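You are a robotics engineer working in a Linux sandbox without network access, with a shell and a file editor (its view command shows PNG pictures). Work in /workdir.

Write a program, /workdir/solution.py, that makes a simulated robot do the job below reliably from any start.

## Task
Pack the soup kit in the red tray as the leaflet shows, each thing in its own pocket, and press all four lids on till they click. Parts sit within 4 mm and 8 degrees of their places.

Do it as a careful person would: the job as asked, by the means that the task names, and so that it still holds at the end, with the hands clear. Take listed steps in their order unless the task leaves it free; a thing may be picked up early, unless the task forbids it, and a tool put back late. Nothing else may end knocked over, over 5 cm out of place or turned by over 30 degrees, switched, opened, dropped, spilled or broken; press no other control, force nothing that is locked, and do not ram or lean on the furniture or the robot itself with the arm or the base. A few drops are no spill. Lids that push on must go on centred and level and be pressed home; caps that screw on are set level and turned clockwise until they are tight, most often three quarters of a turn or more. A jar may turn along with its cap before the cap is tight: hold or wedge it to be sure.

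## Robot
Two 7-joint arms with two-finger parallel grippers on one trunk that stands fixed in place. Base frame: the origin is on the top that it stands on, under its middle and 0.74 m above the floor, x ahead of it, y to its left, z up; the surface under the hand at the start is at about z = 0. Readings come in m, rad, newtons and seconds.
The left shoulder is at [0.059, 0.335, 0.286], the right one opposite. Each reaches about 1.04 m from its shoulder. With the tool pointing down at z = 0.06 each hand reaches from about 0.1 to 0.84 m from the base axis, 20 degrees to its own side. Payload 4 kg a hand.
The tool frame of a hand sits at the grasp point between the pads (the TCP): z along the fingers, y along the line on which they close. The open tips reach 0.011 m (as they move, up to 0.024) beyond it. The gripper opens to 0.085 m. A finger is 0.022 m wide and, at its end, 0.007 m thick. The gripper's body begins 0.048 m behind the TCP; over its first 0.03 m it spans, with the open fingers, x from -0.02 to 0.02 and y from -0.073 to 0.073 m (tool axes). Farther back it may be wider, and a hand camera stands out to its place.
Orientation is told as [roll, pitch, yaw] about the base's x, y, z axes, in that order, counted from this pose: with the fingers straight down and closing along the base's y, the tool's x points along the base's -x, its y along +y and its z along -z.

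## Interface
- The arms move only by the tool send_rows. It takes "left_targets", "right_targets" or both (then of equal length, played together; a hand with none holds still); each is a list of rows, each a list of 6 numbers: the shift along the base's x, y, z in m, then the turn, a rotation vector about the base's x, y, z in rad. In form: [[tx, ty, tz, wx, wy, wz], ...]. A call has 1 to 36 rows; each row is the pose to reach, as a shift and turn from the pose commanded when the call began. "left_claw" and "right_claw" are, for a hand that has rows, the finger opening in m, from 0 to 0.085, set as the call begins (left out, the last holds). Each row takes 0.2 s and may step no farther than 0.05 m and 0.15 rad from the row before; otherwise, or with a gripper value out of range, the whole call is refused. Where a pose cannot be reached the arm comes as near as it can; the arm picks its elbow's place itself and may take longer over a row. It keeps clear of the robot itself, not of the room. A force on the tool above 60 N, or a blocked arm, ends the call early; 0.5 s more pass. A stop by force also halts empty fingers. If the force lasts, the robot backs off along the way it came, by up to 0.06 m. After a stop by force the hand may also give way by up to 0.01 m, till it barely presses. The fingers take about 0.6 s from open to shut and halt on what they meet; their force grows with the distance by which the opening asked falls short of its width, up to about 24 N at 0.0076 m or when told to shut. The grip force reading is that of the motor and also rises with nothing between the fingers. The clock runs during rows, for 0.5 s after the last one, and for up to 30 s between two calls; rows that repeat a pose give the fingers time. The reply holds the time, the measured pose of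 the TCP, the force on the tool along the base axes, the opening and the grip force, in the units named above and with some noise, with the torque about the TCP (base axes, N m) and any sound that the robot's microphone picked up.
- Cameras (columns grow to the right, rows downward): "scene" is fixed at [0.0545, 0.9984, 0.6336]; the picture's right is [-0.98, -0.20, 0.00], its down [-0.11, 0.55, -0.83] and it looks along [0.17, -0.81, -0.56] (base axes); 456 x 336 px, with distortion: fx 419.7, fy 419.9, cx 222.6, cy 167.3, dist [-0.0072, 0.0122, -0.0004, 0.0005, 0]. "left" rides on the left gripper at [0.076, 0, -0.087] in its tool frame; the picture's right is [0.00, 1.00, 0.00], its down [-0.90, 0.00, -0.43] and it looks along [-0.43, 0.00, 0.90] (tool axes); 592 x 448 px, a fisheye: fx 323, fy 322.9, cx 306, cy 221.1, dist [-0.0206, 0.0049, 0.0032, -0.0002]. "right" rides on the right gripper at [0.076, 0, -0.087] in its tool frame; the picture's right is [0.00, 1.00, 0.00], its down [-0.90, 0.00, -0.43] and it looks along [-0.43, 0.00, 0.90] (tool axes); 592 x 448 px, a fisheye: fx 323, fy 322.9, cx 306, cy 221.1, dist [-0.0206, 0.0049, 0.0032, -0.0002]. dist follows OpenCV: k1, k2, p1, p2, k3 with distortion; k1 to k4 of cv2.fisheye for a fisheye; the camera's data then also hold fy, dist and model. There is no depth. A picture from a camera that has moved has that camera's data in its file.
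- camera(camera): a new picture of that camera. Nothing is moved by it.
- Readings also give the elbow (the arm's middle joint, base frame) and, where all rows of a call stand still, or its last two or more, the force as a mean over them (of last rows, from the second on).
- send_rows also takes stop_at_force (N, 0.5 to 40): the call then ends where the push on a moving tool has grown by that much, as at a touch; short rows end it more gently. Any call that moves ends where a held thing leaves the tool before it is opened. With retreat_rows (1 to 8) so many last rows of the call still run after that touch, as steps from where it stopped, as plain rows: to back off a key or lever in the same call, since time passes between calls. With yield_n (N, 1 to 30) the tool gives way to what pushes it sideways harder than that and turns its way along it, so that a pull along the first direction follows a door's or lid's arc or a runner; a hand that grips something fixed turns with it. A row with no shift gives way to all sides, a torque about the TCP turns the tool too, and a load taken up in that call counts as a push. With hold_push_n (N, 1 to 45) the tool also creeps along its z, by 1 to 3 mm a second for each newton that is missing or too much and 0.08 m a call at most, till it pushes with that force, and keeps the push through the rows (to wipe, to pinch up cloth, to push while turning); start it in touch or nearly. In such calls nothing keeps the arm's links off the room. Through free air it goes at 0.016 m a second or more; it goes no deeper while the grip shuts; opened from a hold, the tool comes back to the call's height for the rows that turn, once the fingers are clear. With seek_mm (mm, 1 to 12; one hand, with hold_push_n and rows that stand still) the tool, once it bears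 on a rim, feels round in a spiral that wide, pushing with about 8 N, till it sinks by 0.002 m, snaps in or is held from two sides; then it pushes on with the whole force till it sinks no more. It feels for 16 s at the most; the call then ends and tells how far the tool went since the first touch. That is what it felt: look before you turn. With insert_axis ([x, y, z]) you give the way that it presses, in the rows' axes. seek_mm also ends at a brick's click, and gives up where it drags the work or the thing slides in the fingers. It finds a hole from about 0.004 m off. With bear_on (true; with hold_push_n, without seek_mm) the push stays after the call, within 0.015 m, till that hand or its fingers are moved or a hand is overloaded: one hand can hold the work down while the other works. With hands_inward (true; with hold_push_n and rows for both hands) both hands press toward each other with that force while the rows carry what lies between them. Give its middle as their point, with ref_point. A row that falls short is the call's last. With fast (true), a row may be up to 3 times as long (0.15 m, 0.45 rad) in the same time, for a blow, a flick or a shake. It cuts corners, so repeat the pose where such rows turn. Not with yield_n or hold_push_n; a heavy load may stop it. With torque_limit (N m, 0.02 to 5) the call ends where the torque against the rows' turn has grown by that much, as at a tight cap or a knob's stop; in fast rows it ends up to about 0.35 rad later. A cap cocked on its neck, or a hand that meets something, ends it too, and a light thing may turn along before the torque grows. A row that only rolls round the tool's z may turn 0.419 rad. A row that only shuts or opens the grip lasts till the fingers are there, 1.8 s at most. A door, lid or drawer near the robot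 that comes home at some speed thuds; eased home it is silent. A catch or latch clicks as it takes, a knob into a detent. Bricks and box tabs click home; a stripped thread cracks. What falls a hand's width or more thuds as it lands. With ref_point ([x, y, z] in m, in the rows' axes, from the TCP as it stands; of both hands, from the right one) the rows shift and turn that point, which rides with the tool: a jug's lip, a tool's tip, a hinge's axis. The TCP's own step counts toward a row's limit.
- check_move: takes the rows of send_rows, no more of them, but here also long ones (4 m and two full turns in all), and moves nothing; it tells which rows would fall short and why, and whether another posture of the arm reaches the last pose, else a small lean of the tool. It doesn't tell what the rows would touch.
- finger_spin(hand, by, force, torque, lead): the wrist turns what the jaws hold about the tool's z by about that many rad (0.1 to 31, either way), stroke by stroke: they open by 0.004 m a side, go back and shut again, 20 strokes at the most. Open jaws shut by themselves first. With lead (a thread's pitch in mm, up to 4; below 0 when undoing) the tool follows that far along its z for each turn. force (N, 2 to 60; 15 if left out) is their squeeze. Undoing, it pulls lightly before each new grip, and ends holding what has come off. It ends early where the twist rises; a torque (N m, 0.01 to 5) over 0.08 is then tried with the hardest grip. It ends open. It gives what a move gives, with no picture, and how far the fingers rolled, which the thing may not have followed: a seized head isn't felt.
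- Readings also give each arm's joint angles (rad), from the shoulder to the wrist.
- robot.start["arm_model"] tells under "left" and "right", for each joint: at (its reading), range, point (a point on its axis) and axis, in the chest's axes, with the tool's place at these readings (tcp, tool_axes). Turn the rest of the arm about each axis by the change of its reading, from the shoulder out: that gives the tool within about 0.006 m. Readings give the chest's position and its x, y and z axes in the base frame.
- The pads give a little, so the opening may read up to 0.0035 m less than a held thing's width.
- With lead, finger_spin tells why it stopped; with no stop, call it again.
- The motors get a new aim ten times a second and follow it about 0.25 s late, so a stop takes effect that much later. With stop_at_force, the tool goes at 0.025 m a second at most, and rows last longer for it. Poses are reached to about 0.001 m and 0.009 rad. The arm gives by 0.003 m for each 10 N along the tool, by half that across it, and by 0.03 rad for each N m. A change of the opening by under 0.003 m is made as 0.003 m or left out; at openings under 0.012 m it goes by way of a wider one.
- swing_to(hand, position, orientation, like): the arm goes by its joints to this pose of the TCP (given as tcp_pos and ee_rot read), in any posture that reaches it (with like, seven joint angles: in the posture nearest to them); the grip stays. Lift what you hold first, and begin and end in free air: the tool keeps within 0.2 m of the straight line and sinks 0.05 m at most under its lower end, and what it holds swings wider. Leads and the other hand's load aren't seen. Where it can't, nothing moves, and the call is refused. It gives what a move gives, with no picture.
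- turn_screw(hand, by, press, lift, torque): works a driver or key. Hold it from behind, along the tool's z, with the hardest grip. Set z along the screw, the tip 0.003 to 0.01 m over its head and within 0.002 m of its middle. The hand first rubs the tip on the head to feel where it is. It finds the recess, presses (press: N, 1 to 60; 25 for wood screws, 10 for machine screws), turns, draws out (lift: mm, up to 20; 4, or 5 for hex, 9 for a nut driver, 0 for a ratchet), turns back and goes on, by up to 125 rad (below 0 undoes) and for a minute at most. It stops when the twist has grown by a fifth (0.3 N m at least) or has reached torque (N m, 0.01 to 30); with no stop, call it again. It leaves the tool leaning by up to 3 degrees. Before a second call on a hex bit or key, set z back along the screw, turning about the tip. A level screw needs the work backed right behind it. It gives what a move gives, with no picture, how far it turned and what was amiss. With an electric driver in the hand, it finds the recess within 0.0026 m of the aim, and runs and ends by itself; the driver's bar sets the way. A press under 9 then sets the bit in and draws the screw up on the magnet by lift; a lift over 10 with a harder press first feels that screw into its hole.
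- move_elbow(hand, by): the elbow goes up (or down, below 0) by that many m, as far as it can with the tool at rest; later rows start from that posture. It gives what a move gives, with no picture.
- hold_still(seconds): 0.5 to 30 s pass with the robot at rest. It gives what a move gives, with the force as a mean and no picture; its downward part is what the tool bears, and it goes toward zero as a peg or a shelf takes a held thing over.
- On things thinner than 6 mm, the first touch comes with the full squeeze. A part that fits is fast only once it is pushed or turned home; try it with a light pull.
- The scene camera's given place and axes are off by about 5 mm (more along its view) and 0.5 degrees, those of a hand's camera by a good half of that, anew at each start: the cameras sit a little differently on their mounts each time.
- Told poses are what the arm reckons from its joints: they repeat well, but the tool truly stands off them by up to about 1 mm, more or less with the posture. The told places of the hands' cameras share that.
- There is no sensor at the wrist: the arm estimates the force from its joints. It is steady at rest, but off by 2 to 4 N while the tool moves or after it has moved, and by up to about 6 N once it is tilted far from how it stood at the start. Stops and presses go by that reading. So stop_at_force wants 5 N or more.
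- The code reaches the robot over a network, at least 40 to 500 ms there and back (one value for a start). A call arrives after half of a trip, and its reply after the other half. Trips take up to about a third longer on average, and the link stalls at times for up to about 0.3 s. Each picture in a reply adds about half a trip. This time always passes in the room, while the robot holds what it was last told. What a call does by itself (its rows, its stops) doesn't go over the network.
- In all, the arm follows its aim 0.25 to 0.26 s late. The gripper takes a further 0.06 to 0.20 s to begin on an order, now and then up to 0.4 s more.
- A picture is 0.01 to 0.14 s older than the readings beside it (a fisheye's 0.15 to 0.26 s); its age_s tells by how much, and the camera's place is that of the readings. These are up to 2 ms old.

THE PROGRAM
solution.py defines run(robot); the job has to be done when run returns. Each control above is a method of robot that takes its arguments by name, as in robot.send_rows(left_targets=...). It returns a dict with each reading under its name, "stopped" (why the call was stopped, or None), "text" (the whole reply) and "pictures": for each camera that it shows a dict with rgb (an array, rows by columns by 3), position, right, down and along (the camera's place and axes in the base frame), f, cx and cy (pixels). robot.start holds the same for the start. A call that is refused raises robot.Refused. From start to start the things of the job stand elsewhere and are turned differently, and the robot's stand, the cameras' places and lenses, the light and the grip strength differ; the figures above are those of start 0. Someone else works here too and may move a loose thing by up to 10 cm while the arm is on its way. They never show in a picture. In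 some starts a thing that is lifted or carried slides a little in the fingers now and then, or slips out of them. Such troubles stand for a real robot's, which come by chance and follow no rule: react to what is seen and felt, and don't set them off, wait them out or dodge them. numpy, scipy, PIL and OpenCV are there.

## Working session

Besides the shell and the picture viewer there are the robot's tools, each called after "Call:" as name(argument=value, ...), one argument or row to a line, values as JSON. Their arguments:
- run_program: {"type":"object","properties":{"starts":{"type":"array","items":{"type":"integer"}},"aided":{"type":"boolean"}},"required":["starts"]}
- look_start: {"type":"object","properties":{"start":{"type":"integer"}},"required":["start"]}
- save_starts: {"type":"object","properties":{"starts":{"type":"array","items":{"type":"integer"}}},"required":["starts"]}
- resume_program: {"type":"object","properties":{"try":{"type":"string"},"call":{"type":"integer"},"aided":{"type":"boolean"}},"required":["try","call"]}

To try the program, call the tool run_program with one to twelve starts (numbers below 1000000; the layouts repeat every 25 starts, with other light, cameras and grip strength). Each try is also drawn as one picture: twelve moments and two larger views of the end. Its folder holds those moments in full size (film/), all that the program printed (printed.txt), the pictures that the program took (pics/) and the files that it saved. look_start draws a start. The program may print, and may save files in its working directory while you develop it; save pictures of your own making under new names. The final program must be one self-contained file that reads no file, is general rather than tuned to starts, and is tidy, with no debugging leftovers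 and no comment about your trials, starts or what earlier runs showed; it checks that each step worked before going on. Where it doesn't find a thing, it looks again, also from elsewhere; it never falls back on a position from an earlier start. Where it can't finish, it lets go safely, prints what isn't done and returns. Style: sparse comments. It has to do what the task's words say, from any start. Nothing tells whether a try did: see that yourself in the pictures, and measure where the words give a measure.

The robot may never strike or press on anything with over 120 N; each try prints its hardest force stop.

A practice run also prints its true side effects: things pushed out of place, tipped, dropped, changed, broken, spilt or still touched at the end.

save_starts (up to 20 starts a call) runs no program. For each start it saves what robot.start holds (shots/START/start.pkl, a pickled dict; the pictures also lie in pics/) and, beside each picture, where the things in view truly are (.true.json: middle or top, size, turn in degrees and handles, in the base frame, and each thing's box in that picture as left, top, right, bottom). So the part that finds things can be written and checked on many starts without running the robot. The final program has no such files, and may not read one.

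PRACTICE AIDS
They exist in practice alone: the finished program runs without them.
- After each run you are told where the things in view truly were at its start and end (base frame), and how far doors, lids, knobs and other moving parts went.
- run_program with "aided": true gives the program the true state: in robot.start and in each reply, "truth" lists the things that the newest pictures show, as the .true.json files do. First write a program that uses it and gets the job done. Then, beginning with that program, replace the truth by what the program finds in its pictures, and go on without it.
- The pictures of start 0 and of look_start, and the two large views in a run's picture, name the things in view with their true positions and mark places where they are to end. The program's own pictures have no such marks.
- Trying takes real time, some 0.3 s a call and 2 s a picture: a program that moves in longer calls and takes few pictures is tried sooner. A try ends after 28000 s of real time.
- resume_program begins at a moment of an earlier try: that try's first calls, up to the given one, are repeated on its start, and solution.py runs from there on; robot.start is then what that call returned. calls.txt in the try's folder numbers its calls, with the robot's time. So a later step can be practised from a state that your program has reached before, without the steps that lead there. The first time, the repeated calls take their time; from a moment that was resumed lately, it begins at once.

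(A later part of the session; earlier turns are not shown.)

Call:
run_program(
  starts=[367,368,372,380,385,391],
)

```text
start 367: the program ran to its end; ended at 2108 s after 1363 calls; force stops 0; side effects: none; picture: runs/071_start367/film.png
truly, at the start (base frame, m): black soup ball middle [0.144, 0.274, 0.013], turned -67.0 degrees; black soup ball middle [0.229, 0.257, 0.023], turned -93.0 degrees; black soup ball middle [0.23, 0.332, 0.023], turned -78.0 degrees; white fish ball middle [0.311, 0.184, 0.023], turned -89.0 degrees; white fish ball middle [0.132, 0.113, 0.013], turned -132.0 degrees; white fish ball middle [0.149, 0.227, 0.013], turned 6.0 degrees; fried tofu piece middle [0.419, 0.194, 0.022], turned -130.0 degrees; fried tofu piece middle [0.448, 0.322, 0.022], turned -91.0 degrees; dumpling middle [0.473, 0.18, 0.024], turned -91.0 degrees; dumpling middle [0.493, 0.231, 0.024], turned -89.0 degrees; small lime middle [0.378, 0.32, 0.023], turned 15.0 degrees; braised quail egg middle [0.488, 0.366, 0.022], turned 172.0 degrees; white seasoning pot middle [0.232, 0.02, 0.023], turned -90.0 degrees; yellow seasoning pot middle [0.168, -0.109, 0.013], turned 75.0 degrees; blue seasoning pot middle [0.306, 0.263, 0.023], turned -62.0 degrees; pot lid middle [0.238, -0.066, 0.015], turned 164.0 degrees
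truly, at the end (base frame, m): black soup ball middle [0.365, 0.022, 0.026], turned -23.0 degrees; black soup ball middle [0.366, 0.107, 0.026], turned 176.0 degrees; black soup ball middle [0.365, 0.064, 0.026], turned -110.0 degrees; white fish ball middle [0.322, 0.107, 0.026], turned -133.0 degrees; white fish ball middle [0.323, 0.064, 0.026], turned -117.0 degrees; white fish ball middle [0.323, 0.022, 0.026], turned 6.0 degrees; fried tofu piece middle [0.326, -0.062, 0.025], turned 179.0 degrees; fried tofu piece middle [0.327, -0.021, 0.025], turned -90.0 degrees; dumpling middle [0.371, -0.062, 0.027], turned -75.0 degrees; dumpling middle [0.371, -0.02, 0.027], turned -59.0 degrees; small lime middle [0.415, -0.063, 0.026], turned -165.0 degrees; braised quail egg middle [0.448, -0.064, 0.025], turned 136.0 degrees; white seasoning pot middle [0.432, 0.096, 0.026], turned -43.0 degrees; yellow seasoning pot middle [0.43, 0.037, 0.026], turned 90.0 degrees; blue seasoning pot middle [0.431, -0.019, 0.026], turned -92.0 degrees; pot lid middle [0.432, 0.096, 0.037], turned 119.0 degrees
Trouble: the white pot has moved
The kit is packed and all four lids have clicked.

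start 368: the program ran to its end; ended at 2283 s after 1249 calls; force stops 0; side effects: none; picture: runs/071_start368/film.png
truly, at the start (base frame, m): black soup ball middle [0.174, 0.201, 0.013], turned 155.0 degrees; black soup ball middle [0.152, 0.377, 0.013], turned -109.0 degrees; black soup ball middle [0.229, 0.382, 0.023], turned -78.0 degrees; white fish ball middle [0.311, 0.235, 0.023], turned -89.0 degrees; white fish ball middle [0.142, 0.13, 0.013], turned 103.0 degrees; white fish ball middle [0.31, 0.379, 0.023], turned -83.0 degrees; fried tofu piece middle [0.391, 0.231, 0.022], turned -115.0 degrees; fried tofu piece middle [0.391, 0.304, 0.022], turned -99.0 degrees; dumpling middle [0.466, 0.253, 0.024], turned 29.0 degrees; dumpling middle [0.446, 0.454, 0.014], turned 179.0 degrees; small lime middle [0.314, 0.438, 0.013], turned 0.0 degrees; braised quail egg middle [0.497, 0.393, 0.022], turned -103.0 degrees; white seasoning pot middle [0.16, 0.071, 0.013], turned 29.0 degrees; yellow seasoning pot middle [0.161, -0.048, 0.013], turned -140.0 degrees; blue seasoning pot middle [0.299, 0.288, 0.023], turned 68.0 degrees; pot lid middle [0.219, -0.15, 0.015], turned -136.0 degrees
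truly, at the end (base frame, m): black soup ball middle [0.362, 0.156, 0.026], turned 94.0 degrees; black soup ball middle [0.363, 0.072, 0.026], turned -49.0 degrees; black soup ball middle [0.363, 0.114, 0.026], turned -80.0 degrees; white fish ball middle [0.322, 0.155, 0.026], turned -133.0 degrees; white fish ball middle [0.322, 0.114, 0.026], turned 118.0 degrees; white fish ball middle [0.322, 0.072, 0.026], turned -144.0 degrees; fried tofu piece middle [0.323, -0.013, 0.025], turned -180.0 degrees; fried tofu piece middle [0.324, 0.029, 0.025], turned -179.0 degrees; dumpling middle [0.369, -0.011, 0.027], turned -2.0 degrees; dumpling middle [0.369, 0.03, 0.027], turned -90.0 degrees; small lime middle [0.413, -0.014, 0.026], turned 60.0 degrees; braised quail egg middle [0.447, -0.013, 0.025], turned -120.0 degrees; white seasoning pot middle [0.43, 0.145, 0.026], turned 31.0 degrees; yellow seasoning pot middle [0.429, 0.089, 0.026], turned -140.0 degrees; blue seasoning pot middle [0.429, 0.03, 0.026], turned 51.0 degrees; pot lid middle [0.429, 0.089, 0.037], turned -91.0 degrees
Trouble: stopped in row 10 (right hand): the held thing left the tool; the commanded pose is now the measured one
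The kit is packed and all four lids have clicked.

start 372: the program ran to its end; ended at 2082 s after 1232 calls; force stops 0; side effects: none; picture: runs/071_start372/film.png
truly, at the start (base frame, m): black soup ball middle [0.296, 0.247, 0.023], turned 165.0 degrees; black soup ball middle [0.229, 0.307, 0.023], turned -93.0 degrees; black soup ball middle [0.229, 0.382, 0.023], turned -78.0 degrees; white fish ball middle [0.136, 0.1, 0.013], turned 92.0 degrees; white fish ball middle [0.312, 0.308, 0.023], turned -78.0 degrees; white fish ball middle [0.31, 0.379, 0.023], turned -83.0 degrees; fried tofu piece middle [0.38, 0.25, 0.022], turned -115.0 degrees; fried tofu piece middle [0.474, 0.357, 0.022], turned 175.0 degrees; dumpling middle [0.454, 0.27, 0.024], turned -116.0 degrees; dumpling middle [0.479, 0.455, 0.014], turned 171.0 degrees; small lime middle [0.178, 0.429, 0.013], turned 71.0 degrees; braised quail egg middle [0.529, 0.313, 0.011], turned -131.0 degrees; white seasoning pot middle [0.165, 0.262, 0.013], turned -133.0 degrees; yellow seasoning pot middle [0.198, 0.053, 0.023], turned -15.0 degrees; blue seasoning pot middle [0.173, 0.172, 0.013], turned 99.0 degrees; pot lid middle [0.145, -0.054, 0.005], turned -149.0 degrees
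truly, at the end (base frame, m): black soup ball middle [0.368, 0.158, 0.026], turned 105.0 degrees; black soup ball middle [0.367, 0.117, 0.026], turned -169.0 degrees; black soup ball middle [0.367, 0.073, 0.026], turned -64.0 degrees; white fish ball middle [0.325, 0.116, 0.026], turned 108.0 degrees; white fish ball middle [0.325, 0.158, 0.026], turned -125.0 degrees; white fish ball middle [0.326, 0.074, 0.026], turned -145.0 degrees; fried tofu piece middle [0.327, -0.011, 0.025], turned 180.0 degrees; fried tofu piece middle [0.328, 0.03, 0.025], turned -180.0 degrees; dumpling middle [0.373, -0.011, 0.027], turned -102.0 degrees; dumpling middle [0.372, 0.031, 0.027], turned -120.0 degrees; small lime middle [0.416, -0.014, 0.026], turned 86.0 degrees; braised quail egg middle [0.45, -0.014, 0.025], turned 58.0 degrees; white seasoning pot middle [0.434, 0.147, 0.026], turned 167.0 degrees; yellow seasoning pot middle [0.434, 0.089, 0.026], turned -14.0 degrees; blue seasoning pot middle [0.434, 0.031, 0.026], turned 129.0 degrees; pot lid middle [0.434, 0.089, 0.037], turned -163.0 degrees
The kit is packed and all four lids have clicked.

start 380: the program ran to its end; ended at 1974 s after 1109 calls; force stops 0; side effects: none; picture: runs/071_start380/film.png
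truly, at the start (base frame, m): black soup ball middle [0.277, 0.286, 0.023], turned 37.0 degrees; black soup ball middle [0.229, 0.307, 0.023], turned -93.0 degrees; black soup ball middle [0.153, 0.391, 0.013], turned -41.0 degrees; white fish ball middle [0.311, 0.235, 0.023], turned -89.0 degrees; white fish ball middle [0.144, 0.3, 0.013], turned -137.0 degrees; white fish ball middle [0.31, 0.379, 0.023], turned -83.0 degrees; fried tofu piece middle [0.371, 0.217, 0.022], turned -169.0 degrees; fried tofu piece middle [0.405, 0.305, 0.022], turned -46.0 degrees; dumpling middle [0.464, 0.264, 0.024], turned -167.0 degrees; dumpling middle [0.532, 0.447, 0.014], turned 146.0 degrees; small lime middle [0.389, 0.383, 0.023], turned -82.0 degrees; braised quail egg middle [0.506, 0.368, 0.022], turned -59.0 degrees; white seasoning pot middle [0.237, 0.107, 0.023], turned -174.0 degrees; yellow seasoning pot middle [0.217, -0.065, 0.023], turned -179.0 degrees; blue seasoning pot middle [0.16, 0.202, 0.013], turned 109.0 degrees; pot lid middle [0.076, -0.181, 0.005], turned -72.0 degrees
truly, at the end (base frame, m): black soup ball middle [0.365, 0.154, 0.026], turned -22.0 degrees; black soup ball middle [0.365, 0.112, 0.026], turned 178.0 degrees; black soup ball middle [0.364, 0.069, 0.026], turned 18.0 degrees; white fish ball middle [0.322, 0.155, 0.026], turned -133.0 degrees; white fish ball middle [0.323, 0.071, 0.026], turned -138.0 degrees; white fish ball middle [0.323, 0.112, 0.026], turned -143.0 degrees; fried tofu piece middle [0.327, -0.014, 0.025], turned -179.0 degrees; fried tofu piece middle [0.326, 0.028, 0.025], turned -90.0 degrees; dumpling middle [0.37, -0.013, 0.027], turned -152.0 degrees; dumpling middle [0.372, 0.028, 0.027],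 turned -60.0 degrees; small lime middle [0.414, -0.016, 0.026], turned -50.0 degrees; braised quail egg middle [0.448, -0.016, 0.025], turned -79.0 degrees; white seasoning pot middle [0.431, 0.144, 0.026], turned 142.0 degrees; yellow seasoning pot middle [0.431, 0.086, 0.026], turned 166.0 degrees; blue seasoning pot middle [0.431, 0.027, 0.026], turned 65.0 degrees; pot lid middle [0.431, 0.086, 0.037], turned -27.0 degrees
The kit is packed and all four lids have clicked.

start 385: the program ran to its end; ended at 2470 s after 1364 calls; force stops 0; side effects: none; picture: runs/071_start385/film.png
truly, at the start (base frame, m): black soup ball middle [0.168, 0.345, 0.013], turned 65.0 degrees; black soup ball middle [0.229, 0.407, 0.023], turned -93.0 degrees; black soup ball middle [0.23, 0.482, 0.023], turned -78.0 degrees; white fish ball middle [0.146, 0.449, 0.013], turned -43.0 degrees; white fish ball middle [0.312, 0.407, 0.023], turned -78.0 degrees; white fish ball middle [0.31, 0.479, 0.023], turned -83.0 degrees; fried tofu piece middle [0.394, 0.353, 0.022], turned 153.0 degrees; fried tofu piece middle [0.391, 0.404, 0.022], turned -99.0 degrees; dumpling middle [0.473, 0.33, 0.024], turned -91.0 degrees; dumpling middle [0.506, 0.401, 0.024], turned -10.0 degrees; small lime middle [0.161, 0.512, 0.013], turned -29.0 degrees; braised quail egg middle [0.561, 0.509, 0.011], turned -34.0 degrees; white seasoning pot middle [0.168, 0.244, 0.013], turned 62.0 degrees; yellow seasoning pot middle [0.171, 0.07, 0.013], turned 41.0 degrees; blue seasoning pot middle [0.227, 0.315, 0.023], turned -177.0 degrees; pot lid middle [0.188, -0.007, 0.013], turned -64.0 degrees
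truly, at the end (base frame, m): black soup ball middle [0.364, 0.257, 0.026], turned -11.0 degrees; black soup ball middle [0.365, 0.215, 0.026], turned -47.0 degrees; black soup ball middle [0.363, 0.173, 0.026], turned -47.0 degrees; white fish ball middle [0.321, 0.172, 0.026], turned -24.0 degrees; white fish ball middle [0.322, 0.257, 0.026], turned -93.0 degrees; white fish ball middle [0.322, 0.215, 0.026], turned 97.0 degrees; fried tofu piece middle [0.324, 0.09, 0.025], turned -180.0 degrees; fried tofu piece middle [0.326, 0.131, 0.029], turned -90.0 degrees; dumpling middle [0.369, 0.088, 0.027], turned -92.0 degrees; dumpling middle [0.37, 0.129, 0.027], turned 21.0 degrees; small lime middle [0.413, 0.087, 0.026], turned 0.0 degrees; braised quail egg middle [0.447, 0.088, 0.025], turned -44.0 degrees; white seasoning pot middle [0.43, 0.247, 0.026], turned 1.0 degrees; yellow seasoning pot middle [0.431, 0.188, 0.026], turned 12.0 degrees; blue seasoning pot middle [0.431, 0.13, 0.026], turned 167.0 degrees; pot lid middle [0.431, 0.188, 0.037], turned -80.0 degrees
The kit is packed and all four lids have clicked.

start 391: the program ran to its end; ended at 2642 s after 1262 calls; force stops 0; side effects: none; picture: runs/071_start391/film.png
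truly, at the start (base frame, m): black soup ball middle [0.205, 0.332, 0.023], turned 48.0 degrees; black soup ball middle [0.136, 0.507, 0.013], turned -27.0 degrees; black soup ball middle [0.23, 0.482, 0.023], turned -78.0 degrees; white fish ball middle [0.311, 0.334, 0.023], turned -89.0 degrees; white fish ball middle [0.312, 0.407, 0.023], turned -78.0 degrees; white fish ball middle [0.31, 0.479, 0.023], turned -83.0 degrees; fried tofu piece middle [0.403, 0.354, 0.022], turned -23.0 degrees; fried tofu piece middle [0.391, 0.404, 0.022], turned -99.0 degrees; dumpling middle [0.473, 0.33, 0.024], turned -91.0 degrees; dumpling middle [0.483, 0.389, 0.024], turned 77.0 degrees; small lime middle [0.322, 0.541, 0.013], turned 46.0 degrees; braised quail egg middle [0.483, 0.512, 0.022], turned -43.0 degrees; white seasoning pot middle [0.216, 0.172, 0.023], turned -167.0 degrees; yellow seasoning pot middle [0.163, -0.056, 0.013], turned 147.0 degrees; blue seasoning pot middle [0.181, 0.239, 0.019], turned -40.0 degrees; pot lid middle [0.097, 0.147, 0.005], turned -70.0 degrees
truly, at the end (base frame, m): black soup ball middle [0.363, 0.255, 0.026], turned 63.0 degrees; black soup ball middle [0.363, 0.171, 0.026], turned -12.0 degrees; black soup ball middle [0.364, 0.214, 0.026], turned -36.0 degrees; white fish ball middle [0.321, 0.255, 0.026], turned -134.0 degrees; white fish ball middle [0.322, 0.214, 0.026], turned -152.0 degrees; white fish ball middle [0.321, 0.171, 0.026], turned -54.0 degrees; fried tofu piece middle [0.323, 0.088, 0.025], turned 0.0 degrees; fried tofu piece middle [0.323, 0.129, 0.025], turned -90.0 degrees; dumpling middle [0.369, 0.088, 0.027], turned -75.0 degrees; dumpling middle [0.369, 0.129, 0.027], turned 89.0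 degrees; small lime middle [0.411, 0.087, 0.026], turned 61.0 degrees; braised quail egg middle [0.447, 0.086, 0.025], turned -87.0 degrees; white seasoning pot middle [0.43, 0.246, 0.026], turned 150.0 degrees; yellow seasoning pot middle [0.43, 0.186, 0.026], turned 145.0 degrees; blue seasoning pot middle [0.43, 0.129, 0.026], turned -67.0 degrees; pot lid middle [0.43, 0.186, 0.037], turned -20.0 degrees
Trouble: the pot lid was missed
The kit is packed and all four lids have clicked.
```

```bash
cd /workdir && ls runs/071_start385/pics | wc -l && ls runs/071_start385/pics/*.png | sed 's/.*\///' | sort -n | tail -70 | tr '\n' ' '; echo; grep -n "tofu" solution.py
```

```text
488
1104_left.png 1107_left.png 1110_left.png 1113_left.png 1116_left.png 1119_left.png 1122_left.png 1133_left.png 1151_left.png 1161_left.png 1165_left.png 1168_left.png 1171_left.png 1174_left.png 1177_left.png 1180_left.png 1183_left.png 1186_left.png 1189_left.png 1192_left.png 1195_left.png 1198_left.png 1201_left.png 1204_left.png 1207_left.png 1210_left.png 1213_left.png 1216_left.png 1219_left.png 1222_left.png 1225_left.png 1229_left.png 1232_left.png 1241_left.png 1261_left.png 1269_left.png 1275_left.png 1278_left.png 1281_left.png 1284_left.png 1287_left.png 1290_left.png 1294_left.png 1297_left.png 1300_left.png 1303_left.png 1306_left.png 1309_left.png 1312_left.png 1315_left.png 1318_left.png 1321_left.png 1324_left.png 1327_left.png 1330_left.png 1333_left.png 1336_left.png 1339_left.png 1342_left.png 1352_left.png 1362_left.png 1378_left.png 1384_left.png 1387_left.png 1390_left.png 1393_left.png 1396_left.png 1400_left.png 1410_left.png 1416_left.png 
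503:TOFU = Kind("tofu", "box", (15, 15, 12), FRIED, FRIED, depths=(2, -1, -4), soft=True, inset=1.1)
```

```bash
cd /workdir && sed -n 420,900p solution.py
```

```text
    def clasp(self, force, narrowest):
        """Shuts till the pads press with this force, by the gripper's smallest steps, as longer ones can overshoot."""
        for step in (0.0022, 0.0026, 0.0028, 0.0028):
            self.grip(self.opening - step)
            readings = [self.pinch]
            for _ in range(2):
                self.pause()
                readings.append(self.pinch)
            self.pinch = np.mean(readings)
            if self.pinch > force or self.opening < narrowest:
                break

    def swing(self, pos, axes):
        orientation = Rotation.from_matrix(axes @ DOWN_TOOL).as_euler("xyz").tolist()
        self.read(self.robot.swing_to(hand=self.name, position=pos.tolist(), orientation=orientation,
                                      like=self.posture(pos, axes).tolist()))

    def raise_elbow(self):
        if abs(self.joints[2]) > 0.3:
            self.read(self.robot.move_elbow(hand=self.name, by=0.2))

    def look(self, tray=None):
        self.pause()
        return View(self.robot.camera(camera=self.name)["pictures"][self.name], self, tray)


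# ---------------------------------------------------------------- the things


@dataclass(eq=False)
class Kind:
    """Half sizes, the inset of rounded edges and the depths past the middle that the fingertips may reach are in mm.

    Colours are tones of the top's middle and of the rest. The profile lists width and height from the top down, as
    shares of the half sizes. Stretch is how much longer than wide a ball is; rests are the tilts at which a thing lies
    when it doesn't stand on its foot.
    """
    name: str
    form: str
    half: tuple
    middle: tuple = None
    skin: tuple = None
    depths: tuple = (5, 3.5, 2)
    profile: tuple = ((1, 1), (1, -1))
    soft: bool = False
    inset: float = 0.0
    stretch: float = 0.0

    def __post_init__(self):
        self.half = np.array(self.half) / 1000
        self.width = 2 * self.half[1]
        corners = np.array([[1, 1, 0], [-1, 1, 0], [-1, -1, 0], [1, -1, 0]]) if self.form == "box" else ring(28)
        levels = [(corners * width + UP * height) * self.half for width, height in self.profile]
        top, foot = levels[0], levels[-1]
        onward = np.roll(top, -1, 0) - top
        up = np.tile(UP, (len(top), 1))
        faces = [up] + [unit(np.cross(a - b, -onward)) for a, b in zip(levels, levels[1:])] + [-up]
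        count = 1 if self.form != "box" else 7 if self.width < 0.1 else 30
        lines = [(level, np.roll(level, -1, 0) - level, a, b, count) for level, a, b in zip(levels, faces, faces[1:])]
        lines += [(b, a - b, side, np.roll(side, 1, 0), int(length(a - b)[0] / 0.006))
                  for a, b, side in zip(levels, levels[1:], faces[1:])]
        edges = [(start + run * (k + 0.5) / count, unit(run), a, b)
                 for start, run, a, b, count in lines for k in range(count)]
        self.points, self.tangents, self.face_a, self.face_b = map(np.vstack, zip(*edges))
        self.corners = np.vstack(levels)
        self.rests = np.radians([44, 76, 108, 143]) if self.form == "ball" else np.arccos(-faces[1][:1, 2])
        self.visible = self.points * (1 - self.inset / 1000 / self.half)
        rim = top * [0.95, 0.95, 1] if self.form == "round" else top * [0.7, 0.7, 1]
        sides = np.vstack([(top + levels[1] + onward) / 2, rim]), np.vstack([faces[1], up])
        patches = [(top * [0.45, 0.45, 0.9], up, self.middle), (*sides, self.skin), (foot * [0.5, 0.5, 1], -up, self.skin)]
        self.patches = [patch for patch in patches if patch[2]]


def pot(name, filling, wall):
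    return Kind(name, "round", (20.5, 20.5, 13), filling, wall, depths=(3, 0, -3), profile=((1, 1), (0.85, -1)))


CREAM, FRIED = (5.25, 0.04, 0.1), (5.07, 0.26, 0.66)
BLACK_BALL = Kind("black ball", "ball", (14, 14, 13), (4.5, 0.01, 0.04))
WHITE_BALL = Kind("white ball", "ball", (14.2, 14.2, 13), CREAM)
LIME = Kind("lime", "ball", (13.3, 13.3, 13), (4.62, -0.32, 0.52))
EGG = Kind("egg", "ball", (11.6, 11.6, 11.5), (4.59, 0.28, 0.37), stretch=0.04)
TOFU = Kind("tofu", "box", (15, 15, 12), FRIED, FRIED, depths=(2, -1, -4), soft=True, inset=1.1)
DUMPLING = Kind("dumpling", "round", (15, 15, 14), (5.15, 0.12, 0.2), (5.0, 0.09, 0.54), depths=(5, 2, -1),
                profile=((1, 0.9), (0.95, -0.67), (0.69, -1)), soft=True)
WHITE_POT = pot("white pot", (4.64, 0.79, 0.58), (5.15, 0.03, 0.03))
YELLOW_POT = pot("yellow pot", (4.62, 0.34, 0.57), (4.88, 0.13, 0.6))
BLUE_POT = pot("blue pot", CREAM, (4.87, -0.22, -0.3))
POT_LID = Kind("pot lid", "round", (23, 23, 4.5), depths=(2.8, 1.5, 0, -2.5, -5))
HANDLE = Kind("tray lid", "box", (35, 11, 10.5), (5.3, 0, 0), depths=(6.5,), inset=1.1)
LEAFLET = Kind("leaflet", "box", (150, 210, 1))
MAT = Kind("mat", "box", (158, 358.5, 0.1))
FOOTED = LIME, EGG  # smooth balls with a flat foot; the lumpy soup balls have no way up


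@dataclass(eq=False)
class Thing:
    kind: Kind
    pos: np.ndarray
    axes: np.ndarray
    score: float = 0.0

    @property
    def tilt(self):
        return np.arccos(np.clip(self.axes[2, 2], -1, 1))


def outline(kind, pos, axes, eye):
    """Edge points, tangents and weights of a thing at many poses, as seen from the eye."""
    if kind.form == "ball":
        ray = unit(pos - eye)[:, None]
        a = unit(np.cross(ray, [0.6, 0.8, 0.0]))
        b = np.cross(ray, a)
        c, s = ring(40).T[:2, :, None]
        return pos[:, None] + kind.half[0] * (a * c + b * s), b * c - a * s, np.ones((len(pos), 40))
    to_eye = (eye - pos)[:, None] @ axes - kind.points
    a, b = (dot(to_eye, face) > 0 for face in (kind.face_a, kind.face_b))
    crease = dot(kind.face_a, kind.face_b) < 0.45
    weight = (a != b) + 0.6 * ((a == b) & crease & (a | (kind is POT_LID)))
    turned = axes.transpose(0, 2, 1)
    return pos[:, None] + kind.visible @ turned, kind.tangents @ turned, weight


def edge_match(kind, pos, axes, views):
    """How well the pictures' edges follow the outline, from 0 to 1, for many poses."""
    total, count = np.zeros(len(pos)), 1e-6
    for view in views:
        points, tangents, weight = outline(kind, pos, axes, view.pos)
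        used = weight > 0
        uv, normal = view.across(points[used], tangents[used])
        du, dv = (sample(slope, uv) * SLOPE_UNIT for slope in view.slope)
        across = length(du * normal[:, :1] + dv * normal[:, 1:])
        along = length(dv * normal[:, :1] - du * normal[:, 1:])
        strength = np.zeros(weight.shape)
        strength[used] = (across - along) / (across + (0.015 if kind in (POT_LID, WHITE_BALL) else 0.03))
        weight[used] *= view.sees(points[used], uv)
        total, count = total + (strength * weight).sum(1), count + weight.sum(1)
    return total / np.maximum(count, 15 * len(views))


def fit(thing, views, spread, frame=np.eye(3), rest=None, rounds=9):
    """Searches round the thing's pose; spread is in mm and degrees along the frame's axes."""
    random = np.random.default_rng(0)
    sigma = np.array(spread) * np.repeat([0.001, PI / 180], 3)
    mean, cov = np.zeros(6), np.diag(sigma ** 2)

    def poses(x):
        pos, axes = thing.pos + x[:, :3] @ frame.T, turn(x[:, 3:] @ frame.T) @ thing.axes
        if rest:
            pos[:, 2] = rest(thing.kind, pos, axes) + x[:, 2]
        return pos, axes

    for _ in range(rounds):
        x = random.multivariate_normal(mean, cov, 24 * np.count_nonzero(sigma) + 8)
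        x[0] = mean
        score = edge_match(thing.kind, *poses(x), views) - 0.002 * ((x / (sigma + 1e-6)) ** 2).sum(1)
        best = x[np.argsort(-score)[:len(x) // 8]]
        mean, cov = best.mean(0), 0.25 * cov + 0.9 * np.cov(best.T)
    pos, axes = poses(mean[None])
    return Thing(thing.kind, pos[0], axes[0], edge_match(thing.kind, pos, axes, views)[0])


def colour_miss(thing, views, over=np.max):
    """How far the colours seen are from the kind's own, from 0 to 1. Faces that look sideways may lie in the shade."""
    kind, misses = thing.kind, []
    for points, normals, colour in kind.patches:
        normals, squares = normals @ thing.axes.T, []
        for view in views:
            if kind.form == "ball":
                at, facing, shade = thing.pos + ring(8) * kind.half * 0.55, True, 0.0
            else:
                at, facing = thing.pos + points @ thing.axes.T, normals @ unit(view.pos - thing.pos) > 0.35
                shade = np.minimum(1 - normals[:, 2:], 1)
            rgb, free = view.colours(at)
            miss = (tones(rgb) - colour) / ([0.45, 0.13, 0.16] + shade * np.array([0.6, 0.02, 0.06]))
            squares += list(dot(miss, miss)[free & facing])
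        if len(squares) > 3:
            misses.append(1 - 6 / (np.median(squares) + 6))
    return over(misses) if misses else 0.3 * bool(kind.patches)


CIRCLE = ring(72) + UP
FOOT = np.radians(25)
RIPPLE = 0.00025


def fit_circle(radii, clear):
    """Shift and radius of the circle that follows most of the clear radii, and how badly it does."""
    weight = clear * np.ones(radii.shape)
    for _ in range(6):
        normal = np.einsum("...i,ia,ib->...ab", weight + 1e-6, CIRCLE, CIRCLE)
        circle = np.linalg.solve(normal, (weight * radii @ CIRCLE)[..., None])[..., 0]
        misses = 1 + ((radii - circle @ CIRCLE.T) / RIPPLE) ** 2
        weight = clear / misses
    return circle, np.log(misses) @ clear


def ball_outline(ball, view):
    """Directions all round a ball's outline, its radius in each, and which of them are clear of glare."""
    ray = unit(ball.pos - view.pos)
    plane = np.array([unit(np.cross(ray, UP)), unit(np.cross(ray, np.cross(ray, UP)))])
    pos, out, steps = ball.pos, CIRCLE[:, :2] @ plane, ball.kind.half[0] + np.arange(-30, 26) / 10000
    for _ in range(3):
        rgb = view.colours(pos + steps[:, None] * out[:, None])[0]
        rgb = (np.roll(rgb, 1, 0) + 2 * rgb + np.roll(rgb, -1, 0)) / 4
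        change = length((rgb[:, 6:] - rgb[:, :-6]) @ OPPONENTS * [0.25, 1, 1])
        near = abs(np.arange(change.shape[1]) - change.argmax(1)[:, None]) < 10
        weight = near * np.maximum(change - 0.6 * change.max(1, keepdims=True), 1e-9)
        radii = weight @ steps[3:-3] / weight.sum(1)
        white = rgb.min(2)
        clear = ~maximum_filter(white[:, 10:35].max(1) > 1.3 * np.percentile(white[:, -1], 75), 11, mode="wrap")
        pos = pos + fit_circle(radii, clear)[0][:2] @ plane
    return out, radii, clear


def stance(ball, views):
    """The axes of a ball, from the notch that its flat foot leaves in the outlines unless it stands on it."""
    kind, radius = ball.kind, ball.kind.half[0]
    frames = np.vstack([[np.eye(3)]] + [yawed(np.arange(72) * PI / 36) @ pitched(tilt) for tilt in kind.rests])
    feet, costs = -frames[:, :, 2], 0
    for view in views:
        out, radii, clear = ball_outline(ball, view)
        back, along = view.pos - ball.pos, feet @ out.T
        facing = np.arcsin(feet @ unit(back))[:, None]
        off = np.minimum(abs(facing - radius / length(back)), FOOT - 1e-3)
        share = np.arccos(np.clip(along / np.cos(facing), -1, 1)) / np.arccos(np.cos(FOOT) / np.cos(off))
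        notch = (1 - np.cos(FOOT - off)) * np.maximum(1 - share ** 2, 0)
        costs = costs + fit_circle(radii - radius * (kind.stretch * along ** 2 - notch), clear)[1]
    return frames[costs.argmin() if costs.min() < costs[0] - 10 else 0]


# ---------------------------------------------------------------- the table

POCKETS = [(WHITE_POT, 48, 74), (YELLOW_POT, 48, 16), (BLUE_POT, 48, -42),
           (POT_LID, 48, 74), (POT_LID, 48, 16), (POT_LID, 48, -42),
           (WHITE_BALL, -60, 84), (WHITE_BALL, -60, 42), (WHITE_BALL, -60, 0),
           (BLACK_BALL, -18, 84), (BLACK_BALL, -18, 42), (BLACK_BALL, -18, 0),
           (TOFU, -58, -84), (TOFU, -58, -42), (DUMPLING, -12, -84), (DUMPLING, -12, -42),
           (LIME, 31, -86), (EGG, 65, -86), (HANDLE, 0, 0)]
SEAT_HEIGHT = {POT_LID: 0.024, HANDLE: 0.052}
COVER_HALF = np.array([0.112, 0.087, 0.0055])
POSTS = [(0.06, 0.33), (0.06, -0.33), (0.0, 0.0)]
BACK_WALL = 0.70


def block(points, centre, axes, half, rounded=False):
    """Signed distance to a box, or to a cylinder round the box's z."""
    q = abs((points - centre) @ axes) - half
    if rounded:
        q = np.stack([np.hypot(q[..., 0] + half[0], q[..., 1] + half[1]) - half[0], q[..., 2]], -1)
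    return length(np.maximum(q, 0)) + np.minimum(q.max(-1), 0)


def distance_to(thing, points):
    if thing.kind.form == "ball":
        return length(points - thing.pos) - thing.kind.half[0]
    return block(points, thing.pos, thing.axes, thing.kind.half, thing.kind.form == "round")


def find_mat(views):
    """Middle, heading and half size of the green mat."""
    rgb, seen = AREA.mosaic(views, MAT_TOP)
    _, red, yellow = np.moveaxis(tones(rgb), -1, 0)
    green = AREA.at(MAT_TOP)[opened(closed(seen & (red < -0.12) & (yellow > -0.2), 3), 19) > 0][::7]
    if len(green) < 500:
        raise Trouble("the mat is not in sight")
    frames = yawed(np.radians(np.arange(-90, 90, 0.5)))
    low, high = np.percentile(green @ frames, [0.2, 99.8], axis=1)
    k = abs((high - low) / 2 - MAT.half).sum(1).argmin()
    mat = fit(Thing(MAT, frames[k] @ (low[k] + high[k]) / 2, frames[k]), views[::2], (3, 3, 0, 0, 0, 0.5))
    return mat.pos[:2], heading(mat.axes), MAT.half[:2]


class World:
    """What is known of the table: mat, tray, leaflet, cloth, the loose things and the packed ones."""

    def __init__(self, views, tray, packed):
        self.loose, self.strays, self.packed = [], [], packed
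        self.set_tray(tray)
        self.mat = find_mat(views)
        self.leaflet = self.find_leaflet(views)

        rgb, seen = AREA.mosaic(views, 0.03)
        points = AREA.at(0.0)
        heap = seen & (tones(rgb)[..., 1] > 0.3) & (self.in_tray(points) < -0.03) & (self.to_leaflet(points) > 0.03)
        heap = opened(closed(heap, 5), 25) | closed(heap, 5) & cv2.dilate(opened(heap, 25), np.ones((21, 21)))
        self.cloth = (distance_transform_edt(1 - heap) - distance_transform_edt(heap)).astype(np.float32) * AREA.step

    def set_tray(self, pose):
        self.tray = pose
        self.seats = [Thing(kind, placed(np.array([x / 1000, y / 1000, FLOOR + SEAT_HEIGHT.get(kind, kind.half[2])]), pose),
                            yawed(pose[2] + PI / 2)) for kind, x, y in POCKETS]

    def find_leaflet(self, views):
        middle, yaw, half = self.mat
        lean = pitched(-PI / 3)
        x, y, turned = (a.ravel() for a in np.meshgrid(np.arange(0, 0.035, 0.003), np.arange(-0.1, 0.1, 0.002),
                                                       yaw + np.array([-0.04, -0.02, 0, 0.02, 0.04])))
        axes = yawed(turned) @ lean
        pos = placed(np.c_[half[0] + x, y, 0 * x], [*middle, yaw]) + axes[:, :, 0] * LEAFLET.half[0] + UP * 0.003
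        batches = zip(np.array_split(pos, 20), np.array_split(axes, 20))
        best = np.concatenate([edge_match(LEAFLET, *batch, views[::2]) for batch in batches]).argmax()
        return Thing(LEAFLET, pos[best], axes[best])

    def to_leaflet(self, points):
        depth = 0.08
        sheet = self.leaflet
        return block(points, sheet.pos - depth * sheet.axes[:, 2], sheet.axes, LEAFLET.half + [0, 0.002, depth])

    def to_fixtures(self, points):
        cloth = map_coordinates(self.cloth, np.moveaxis(points[..., :2] - AREA.lo, -1, 0) / AREA.step, order=1, mode="nearest")
        z = points[..., 2]
        posts = [length(points[..., :2] - xy) - 0.05 for xy in POSTS]
        heap = np.maximum(cloth + 0.25 * (z - 0.03), z - 0.13)
        return np.min([self.to_leaflet(points), heap, BACK_WALL - points[..., 0], *posts], 0)

    def in_tray(self, points):
        return depth_in(points, self.tray[:2], self.tray[2], TRAY_HALF)

    def ground(self, points, margin=0.0, floor=FLOOR):
        z = np.where(self.in_tray(points) > 0, floor, MAT_TOP * (depth_in(points, *self.mat) > -margin))
        for handle in self.of(HANDLE):
            on_top = depth_in(points, handle.pos[:2], heading(handle.axes), COVER_HALF[:2]) > -margin
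            z = np.where(on_top, handle.pos[2] - HANDLE.half[2], z)
        return z

    def rest(self, kind, pos, axes):
        """Heights at which things at these places and turns lie on the ground."""
        if kind.form == "ball":
            return self.ground(pos, 0.005) + kind.half[2]
        if kind is HANDLE:
            return MAT_TOP + 2 * COVER_HALF[2] + kind.half[2]
        points = kind.points @ np.swapaxes(axes, -1, -2)
        return (self.ground(pos[..., None, :] + points, -0.001) - points[..., 2]).max(-1)

    def of(self, kind):
        return [thing for thing in self.loose if thing.kind is kind]

    def covered(self):
        return any(self.in_tray(handle.pos) > -0.085 and handle.pos[2] > 0.04 for handle in self.of(HANDLE))

    def things(self):
        return self.loose + self.strays + [self.seats[index] for index in self.packed]

    def height_of(self, points):
        return np.min(points[:, 2] - self.ground(points, 0.003, POCKET_TOP))

    def room_round(self, points, without=None):
        """Least distance of points from the tray's walls and from the things."""
        low = points[points[:, 2] < 0.085]
        if not len(low):
            return 0.03
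        middle = low[low[:, 2].argmin()]
        depth = self.in_tray(low)
        wall = np.maximum(depth - WALL if self.in_tray(middle) > 0 else -depth, low[:, 2] - RIM)
        near = [thing for thing in self.things() if thing is not without and length(thing.pos - middle) < 0.14]
        return min([wall.min()] + [distance_to(thing, low).min() for thing in near])

    def free_spots(self, near):
        """A few clear places on the mat, the handiest first."""
        points = AREA.at(MAT_TOP + 0.01)[::5, ::5].reshape(-1, 3)
        gaps = [depth_in(points, *self.mat) + 0.01, -self.in_tray(points), self.to_fixtures(points) - 0.04]
        gaps += [distance_to(thing, points) for thing in self.loose if thing is not near]
        gaps += [0.01 - depth_in(points, handle.pos[:2], heading(handle.axes), COVER_HALF[:2]) for handle in self.of(HANDLE)]
        reach = np.array([length(points[:, :2] - SHOULDER[:2] * [1, side]) for side in (1, -1)])
        cost = (length(points - near.pos) + length(points[:, :2] - self.tray[:2]) + abs(points[:, 0] - 0.36)
                - 25 * np.minimum(np.min(gaps, 0), 0.07) + (abs(reach - 0.5).min(0) > 0.14))
        spots = []
        for _ in range(3):
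            spots.append(points[cost.argmin()])
            cost[length(points - spots[-1]) < 0.05] = np.inf
        return spots

    def best_views(self, views, pos, count=4):
        """The nearest and steepest views with a clear sight of a place."""
        def worth(view):
            sight = np.linspace(pos, view.pos, 24)[3:]
            in_view = view.colours(pos + ring(8) * 0.024)[1].mean() - 0.7
            return in_view * unit(view.pos - pos)[2] ** 2 / length(view.pos - pos) * (self.to_fixtures(sight).min() > 0.01)

        return [view for view in sorted(views, key=worth, reverse=True)[:count] if worth(view) > 0]

    def spots(self, views, grid, height, shapes):
        """Places where the views show one of the level outlines at this height, the clearest first."""
        points = grid.at(cv2.blur(self.ground(grid.at(0.0)), (7, 7)) + height)
        total, weight = 0j, 0.1
        for view in views:
            rgb, free = view.colours(points)
            dx, dy = np.gradient(tones(rgb), axis=(0, 1))
            doubled = dot(dx + 1j * dy, dx + 1j * dy)
            w = cv2.erode(free.astype(np.float32), None) * steepness(view, points)
            total, weight = total + w * doubled / (abs(doubled) + 0.02 ** 2), weight + w
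        scores = []
        for kind, yaw in shapes:
            patch = Grid((-0.04, -0.04), (0.041, 0.041), grid.step).at(0.0)
            distance = block(patch, 0, yawed(yaw), kind.half + UP, kind.form != "box")
            dx, dy = np.gradient(distance)
            kernel = np.exp(-(distance / 0.002) ** 2 + 2j * np.arctan2(dy, dx))
            scores.append(sum(cv2.filter2D(part(total / weight), -1, part(kernel) / abs(kernel).sum())
                              for part in (np.real, np.imag)))
        score = np.max(scores, 0)
        peaks = (score == maximum_filter(score, 15)) & (score > 0.36) & (self.to_fixtures(points) > 0.005)
        order = np.argsort(-score[peaks])
        return points[peaks][order], np.argmax(scores, 0)[peaks][order]

    def find_handle(self, views, grid):
        shapes = [(HANDLE, yaw) for yaw in np.arange(-8, 8) * PI / 16]
        guesses = [self.judge(Thing(HANDLE, spot, yawed(shapes[k][1])), self.best_views(views, spot), (3, 3, 0, 0, 0, 4))
                   for spot, k in zip(*self.spots(views, grid, 0.03, shapes))
                   if self.in_tray(spot) < -0.04 and self.best_views(views, spot)]
        return [handle for handle in sorted(guesses, key=by_score)[-1:] if handle.score > 0.3]

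    def judge(self, thing, views, spread, resting=True, doubt=0.0):
        thing = fit(thing, views, spread, rest=resting and self.rest)
        thing.score -= 0.6 * colour_miss(thing, views) + doubt
        return thing

    def lumps(self, views):
        """Places in and at the tray that look unlike tray and mat from all sides."""
        grid = Grid(self.tray[:2] - 0.16, self.tray[:2] + 0.16, 0.004)
        points = np.stack([grid.at(z) for z in np.arange(0.018, 0.08, 0.004)], 2)
        depth, votes = self.in_tray(points), 0
        for view in views:
            rgb, free = view.colours(points)
            red = tones(rgb)[..., 1]
            votes = votes + free * steepness(view, points) ** 0.3 * (((red < 0.42) & ((red > -0.21) | (depth > 0.01))) - 0.8)
        odd = (votes > 0) & (abs(depth + 0.003) > 0.005) & (points[..., 2] > self.ground(points) + 0.004)
        for thing in self.things():
            odd[odd] = distance_to(thing, points[odd]) > 0.005
        places = []
        for zone in (odd & (depth > 0), odd & (abs(depth) < 0.025)):
            cover = cv2.GaussianBlur(cv2.filter2D(np.float32(np.minimum(zone.sum(2), 3)), -1, disc(13) / 400), (0, 0), 1)
            for xy in grid.xy[(cover == maximum_filter(cover, 9)) & (cover > 0.08)]:
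                places.append(points[zone & (length(points[..., :2] - xy) < 0.028)].mean(0) - 0.005 * UP)
        return [place for place in places if self.to_fixtures(place[None]) > 0.02]

    def rummage(self, kind, spot, views):
        """The best pose near a spot for a thing that may be perched or lean in any way."""
        random, count = np.random.default_rng(0), 8000
        lean, spin = 6 * (kind.form != "ball"), 6 * (kind is TOFU)
        pos = spot + random.normal(0, [0.004, 0.004, 0.007], (count, 3))
        axes = turn(random.normal(0, lean, (count, 3)) * random.choice([0.01, 0.05, 0.25], (count, 1)))
        axes = axes @ yawed(random.uniform(0, PI, count))
        if kind in (POT_LID, TOFU):
            axes[axes[:, 2, 2] < 0] @= pitched(PI)
        score = np.concatenate([edge_match(kind, *batch, views) for batch in zip(np.split(pos, 8), np.split(axes, 8))])
        guesses = [self.judge(Thing(kind, pos[k], axes[k]), views, (2, 2, 3, lean, lean, spin), False, 0.04)
                   for k in np.argsort(-score)[:6]]
        best = max(guesses, key=by_score)
        guesses += [self.judge(best, views, (1, 1, 2, lean, lean, spin), False, 0.04),
                    self.judge(replace(best, axes=yawed(heading(best.axes))), views, (2, 2, 3, 0, 0, spin), False, 0.02)]
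        best = max(guesses, key=by_score)
        best.score -= 0.2 * (kind is POT_LID and best.score < 0.56)  # with any pose allowed, much looks a little like a lid
        return best

    def identify(self, kind, spot, views, thorough=True):
        """The best pose of this kind of thing on the ground near a spot: flat, leaning on an edge, or on its side."""
        def posed(axes):
            return Thing(kind, np.r_[spot[:2], self.rest(kind, spot, axes)], axes)

        topples = thorough and bool(kind.skin)
        rough = [colour_miss(posed(axes), views, np.min) for axes in [np.eye(3), pitched(PI)][:1 + topples]]
        if min(rough) > 0.5 or self.in_tray(spot) > 0:
            return Thing(kind, spot, np.eye(3), -1)
        spin = 12 * (kind.form == "box")
        starts = yawed(np.arange(4) * PI / 8) if spin else [np.eye(3)]
        best = max((self.judge(posed(axes), views, (3, 3, 0, 0, 0, spin)) for axes in starts), key=by_score)
        if kind.form == "ball":
            return best
        rim = ring(24) * (length(kind.corners[0, :2]) + 0.004)
        heights = self.ground(best.pos + rim)
        others = []
        if np.ptp(heights) > 0.005:
            lean = turn(0.4 * unit(np.cross((heights - heights.mean()) @ rim, UP)))
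            others += [self.judge(posed(lean @ axes), views, (3, 3, 2.5, 7, 7, spin)) for axes in starts]
            others.append(self.judge(best, views, (2, 2, 6, 0, 0, 0)))
        if topples and best.score < 0.5:
            toppled = yawed(np.arange(8) * PI / 4) @ pitched(kind.rests[0])
            others += [self.judge(posed(axes), views, (3, 3, 0, 0, 0, 15)) for axes in toppled]
            others.append(self.judge(posed(pitched(PI) @ best.axes), views, (3, 3, 0, 0, 0, spin)))
```

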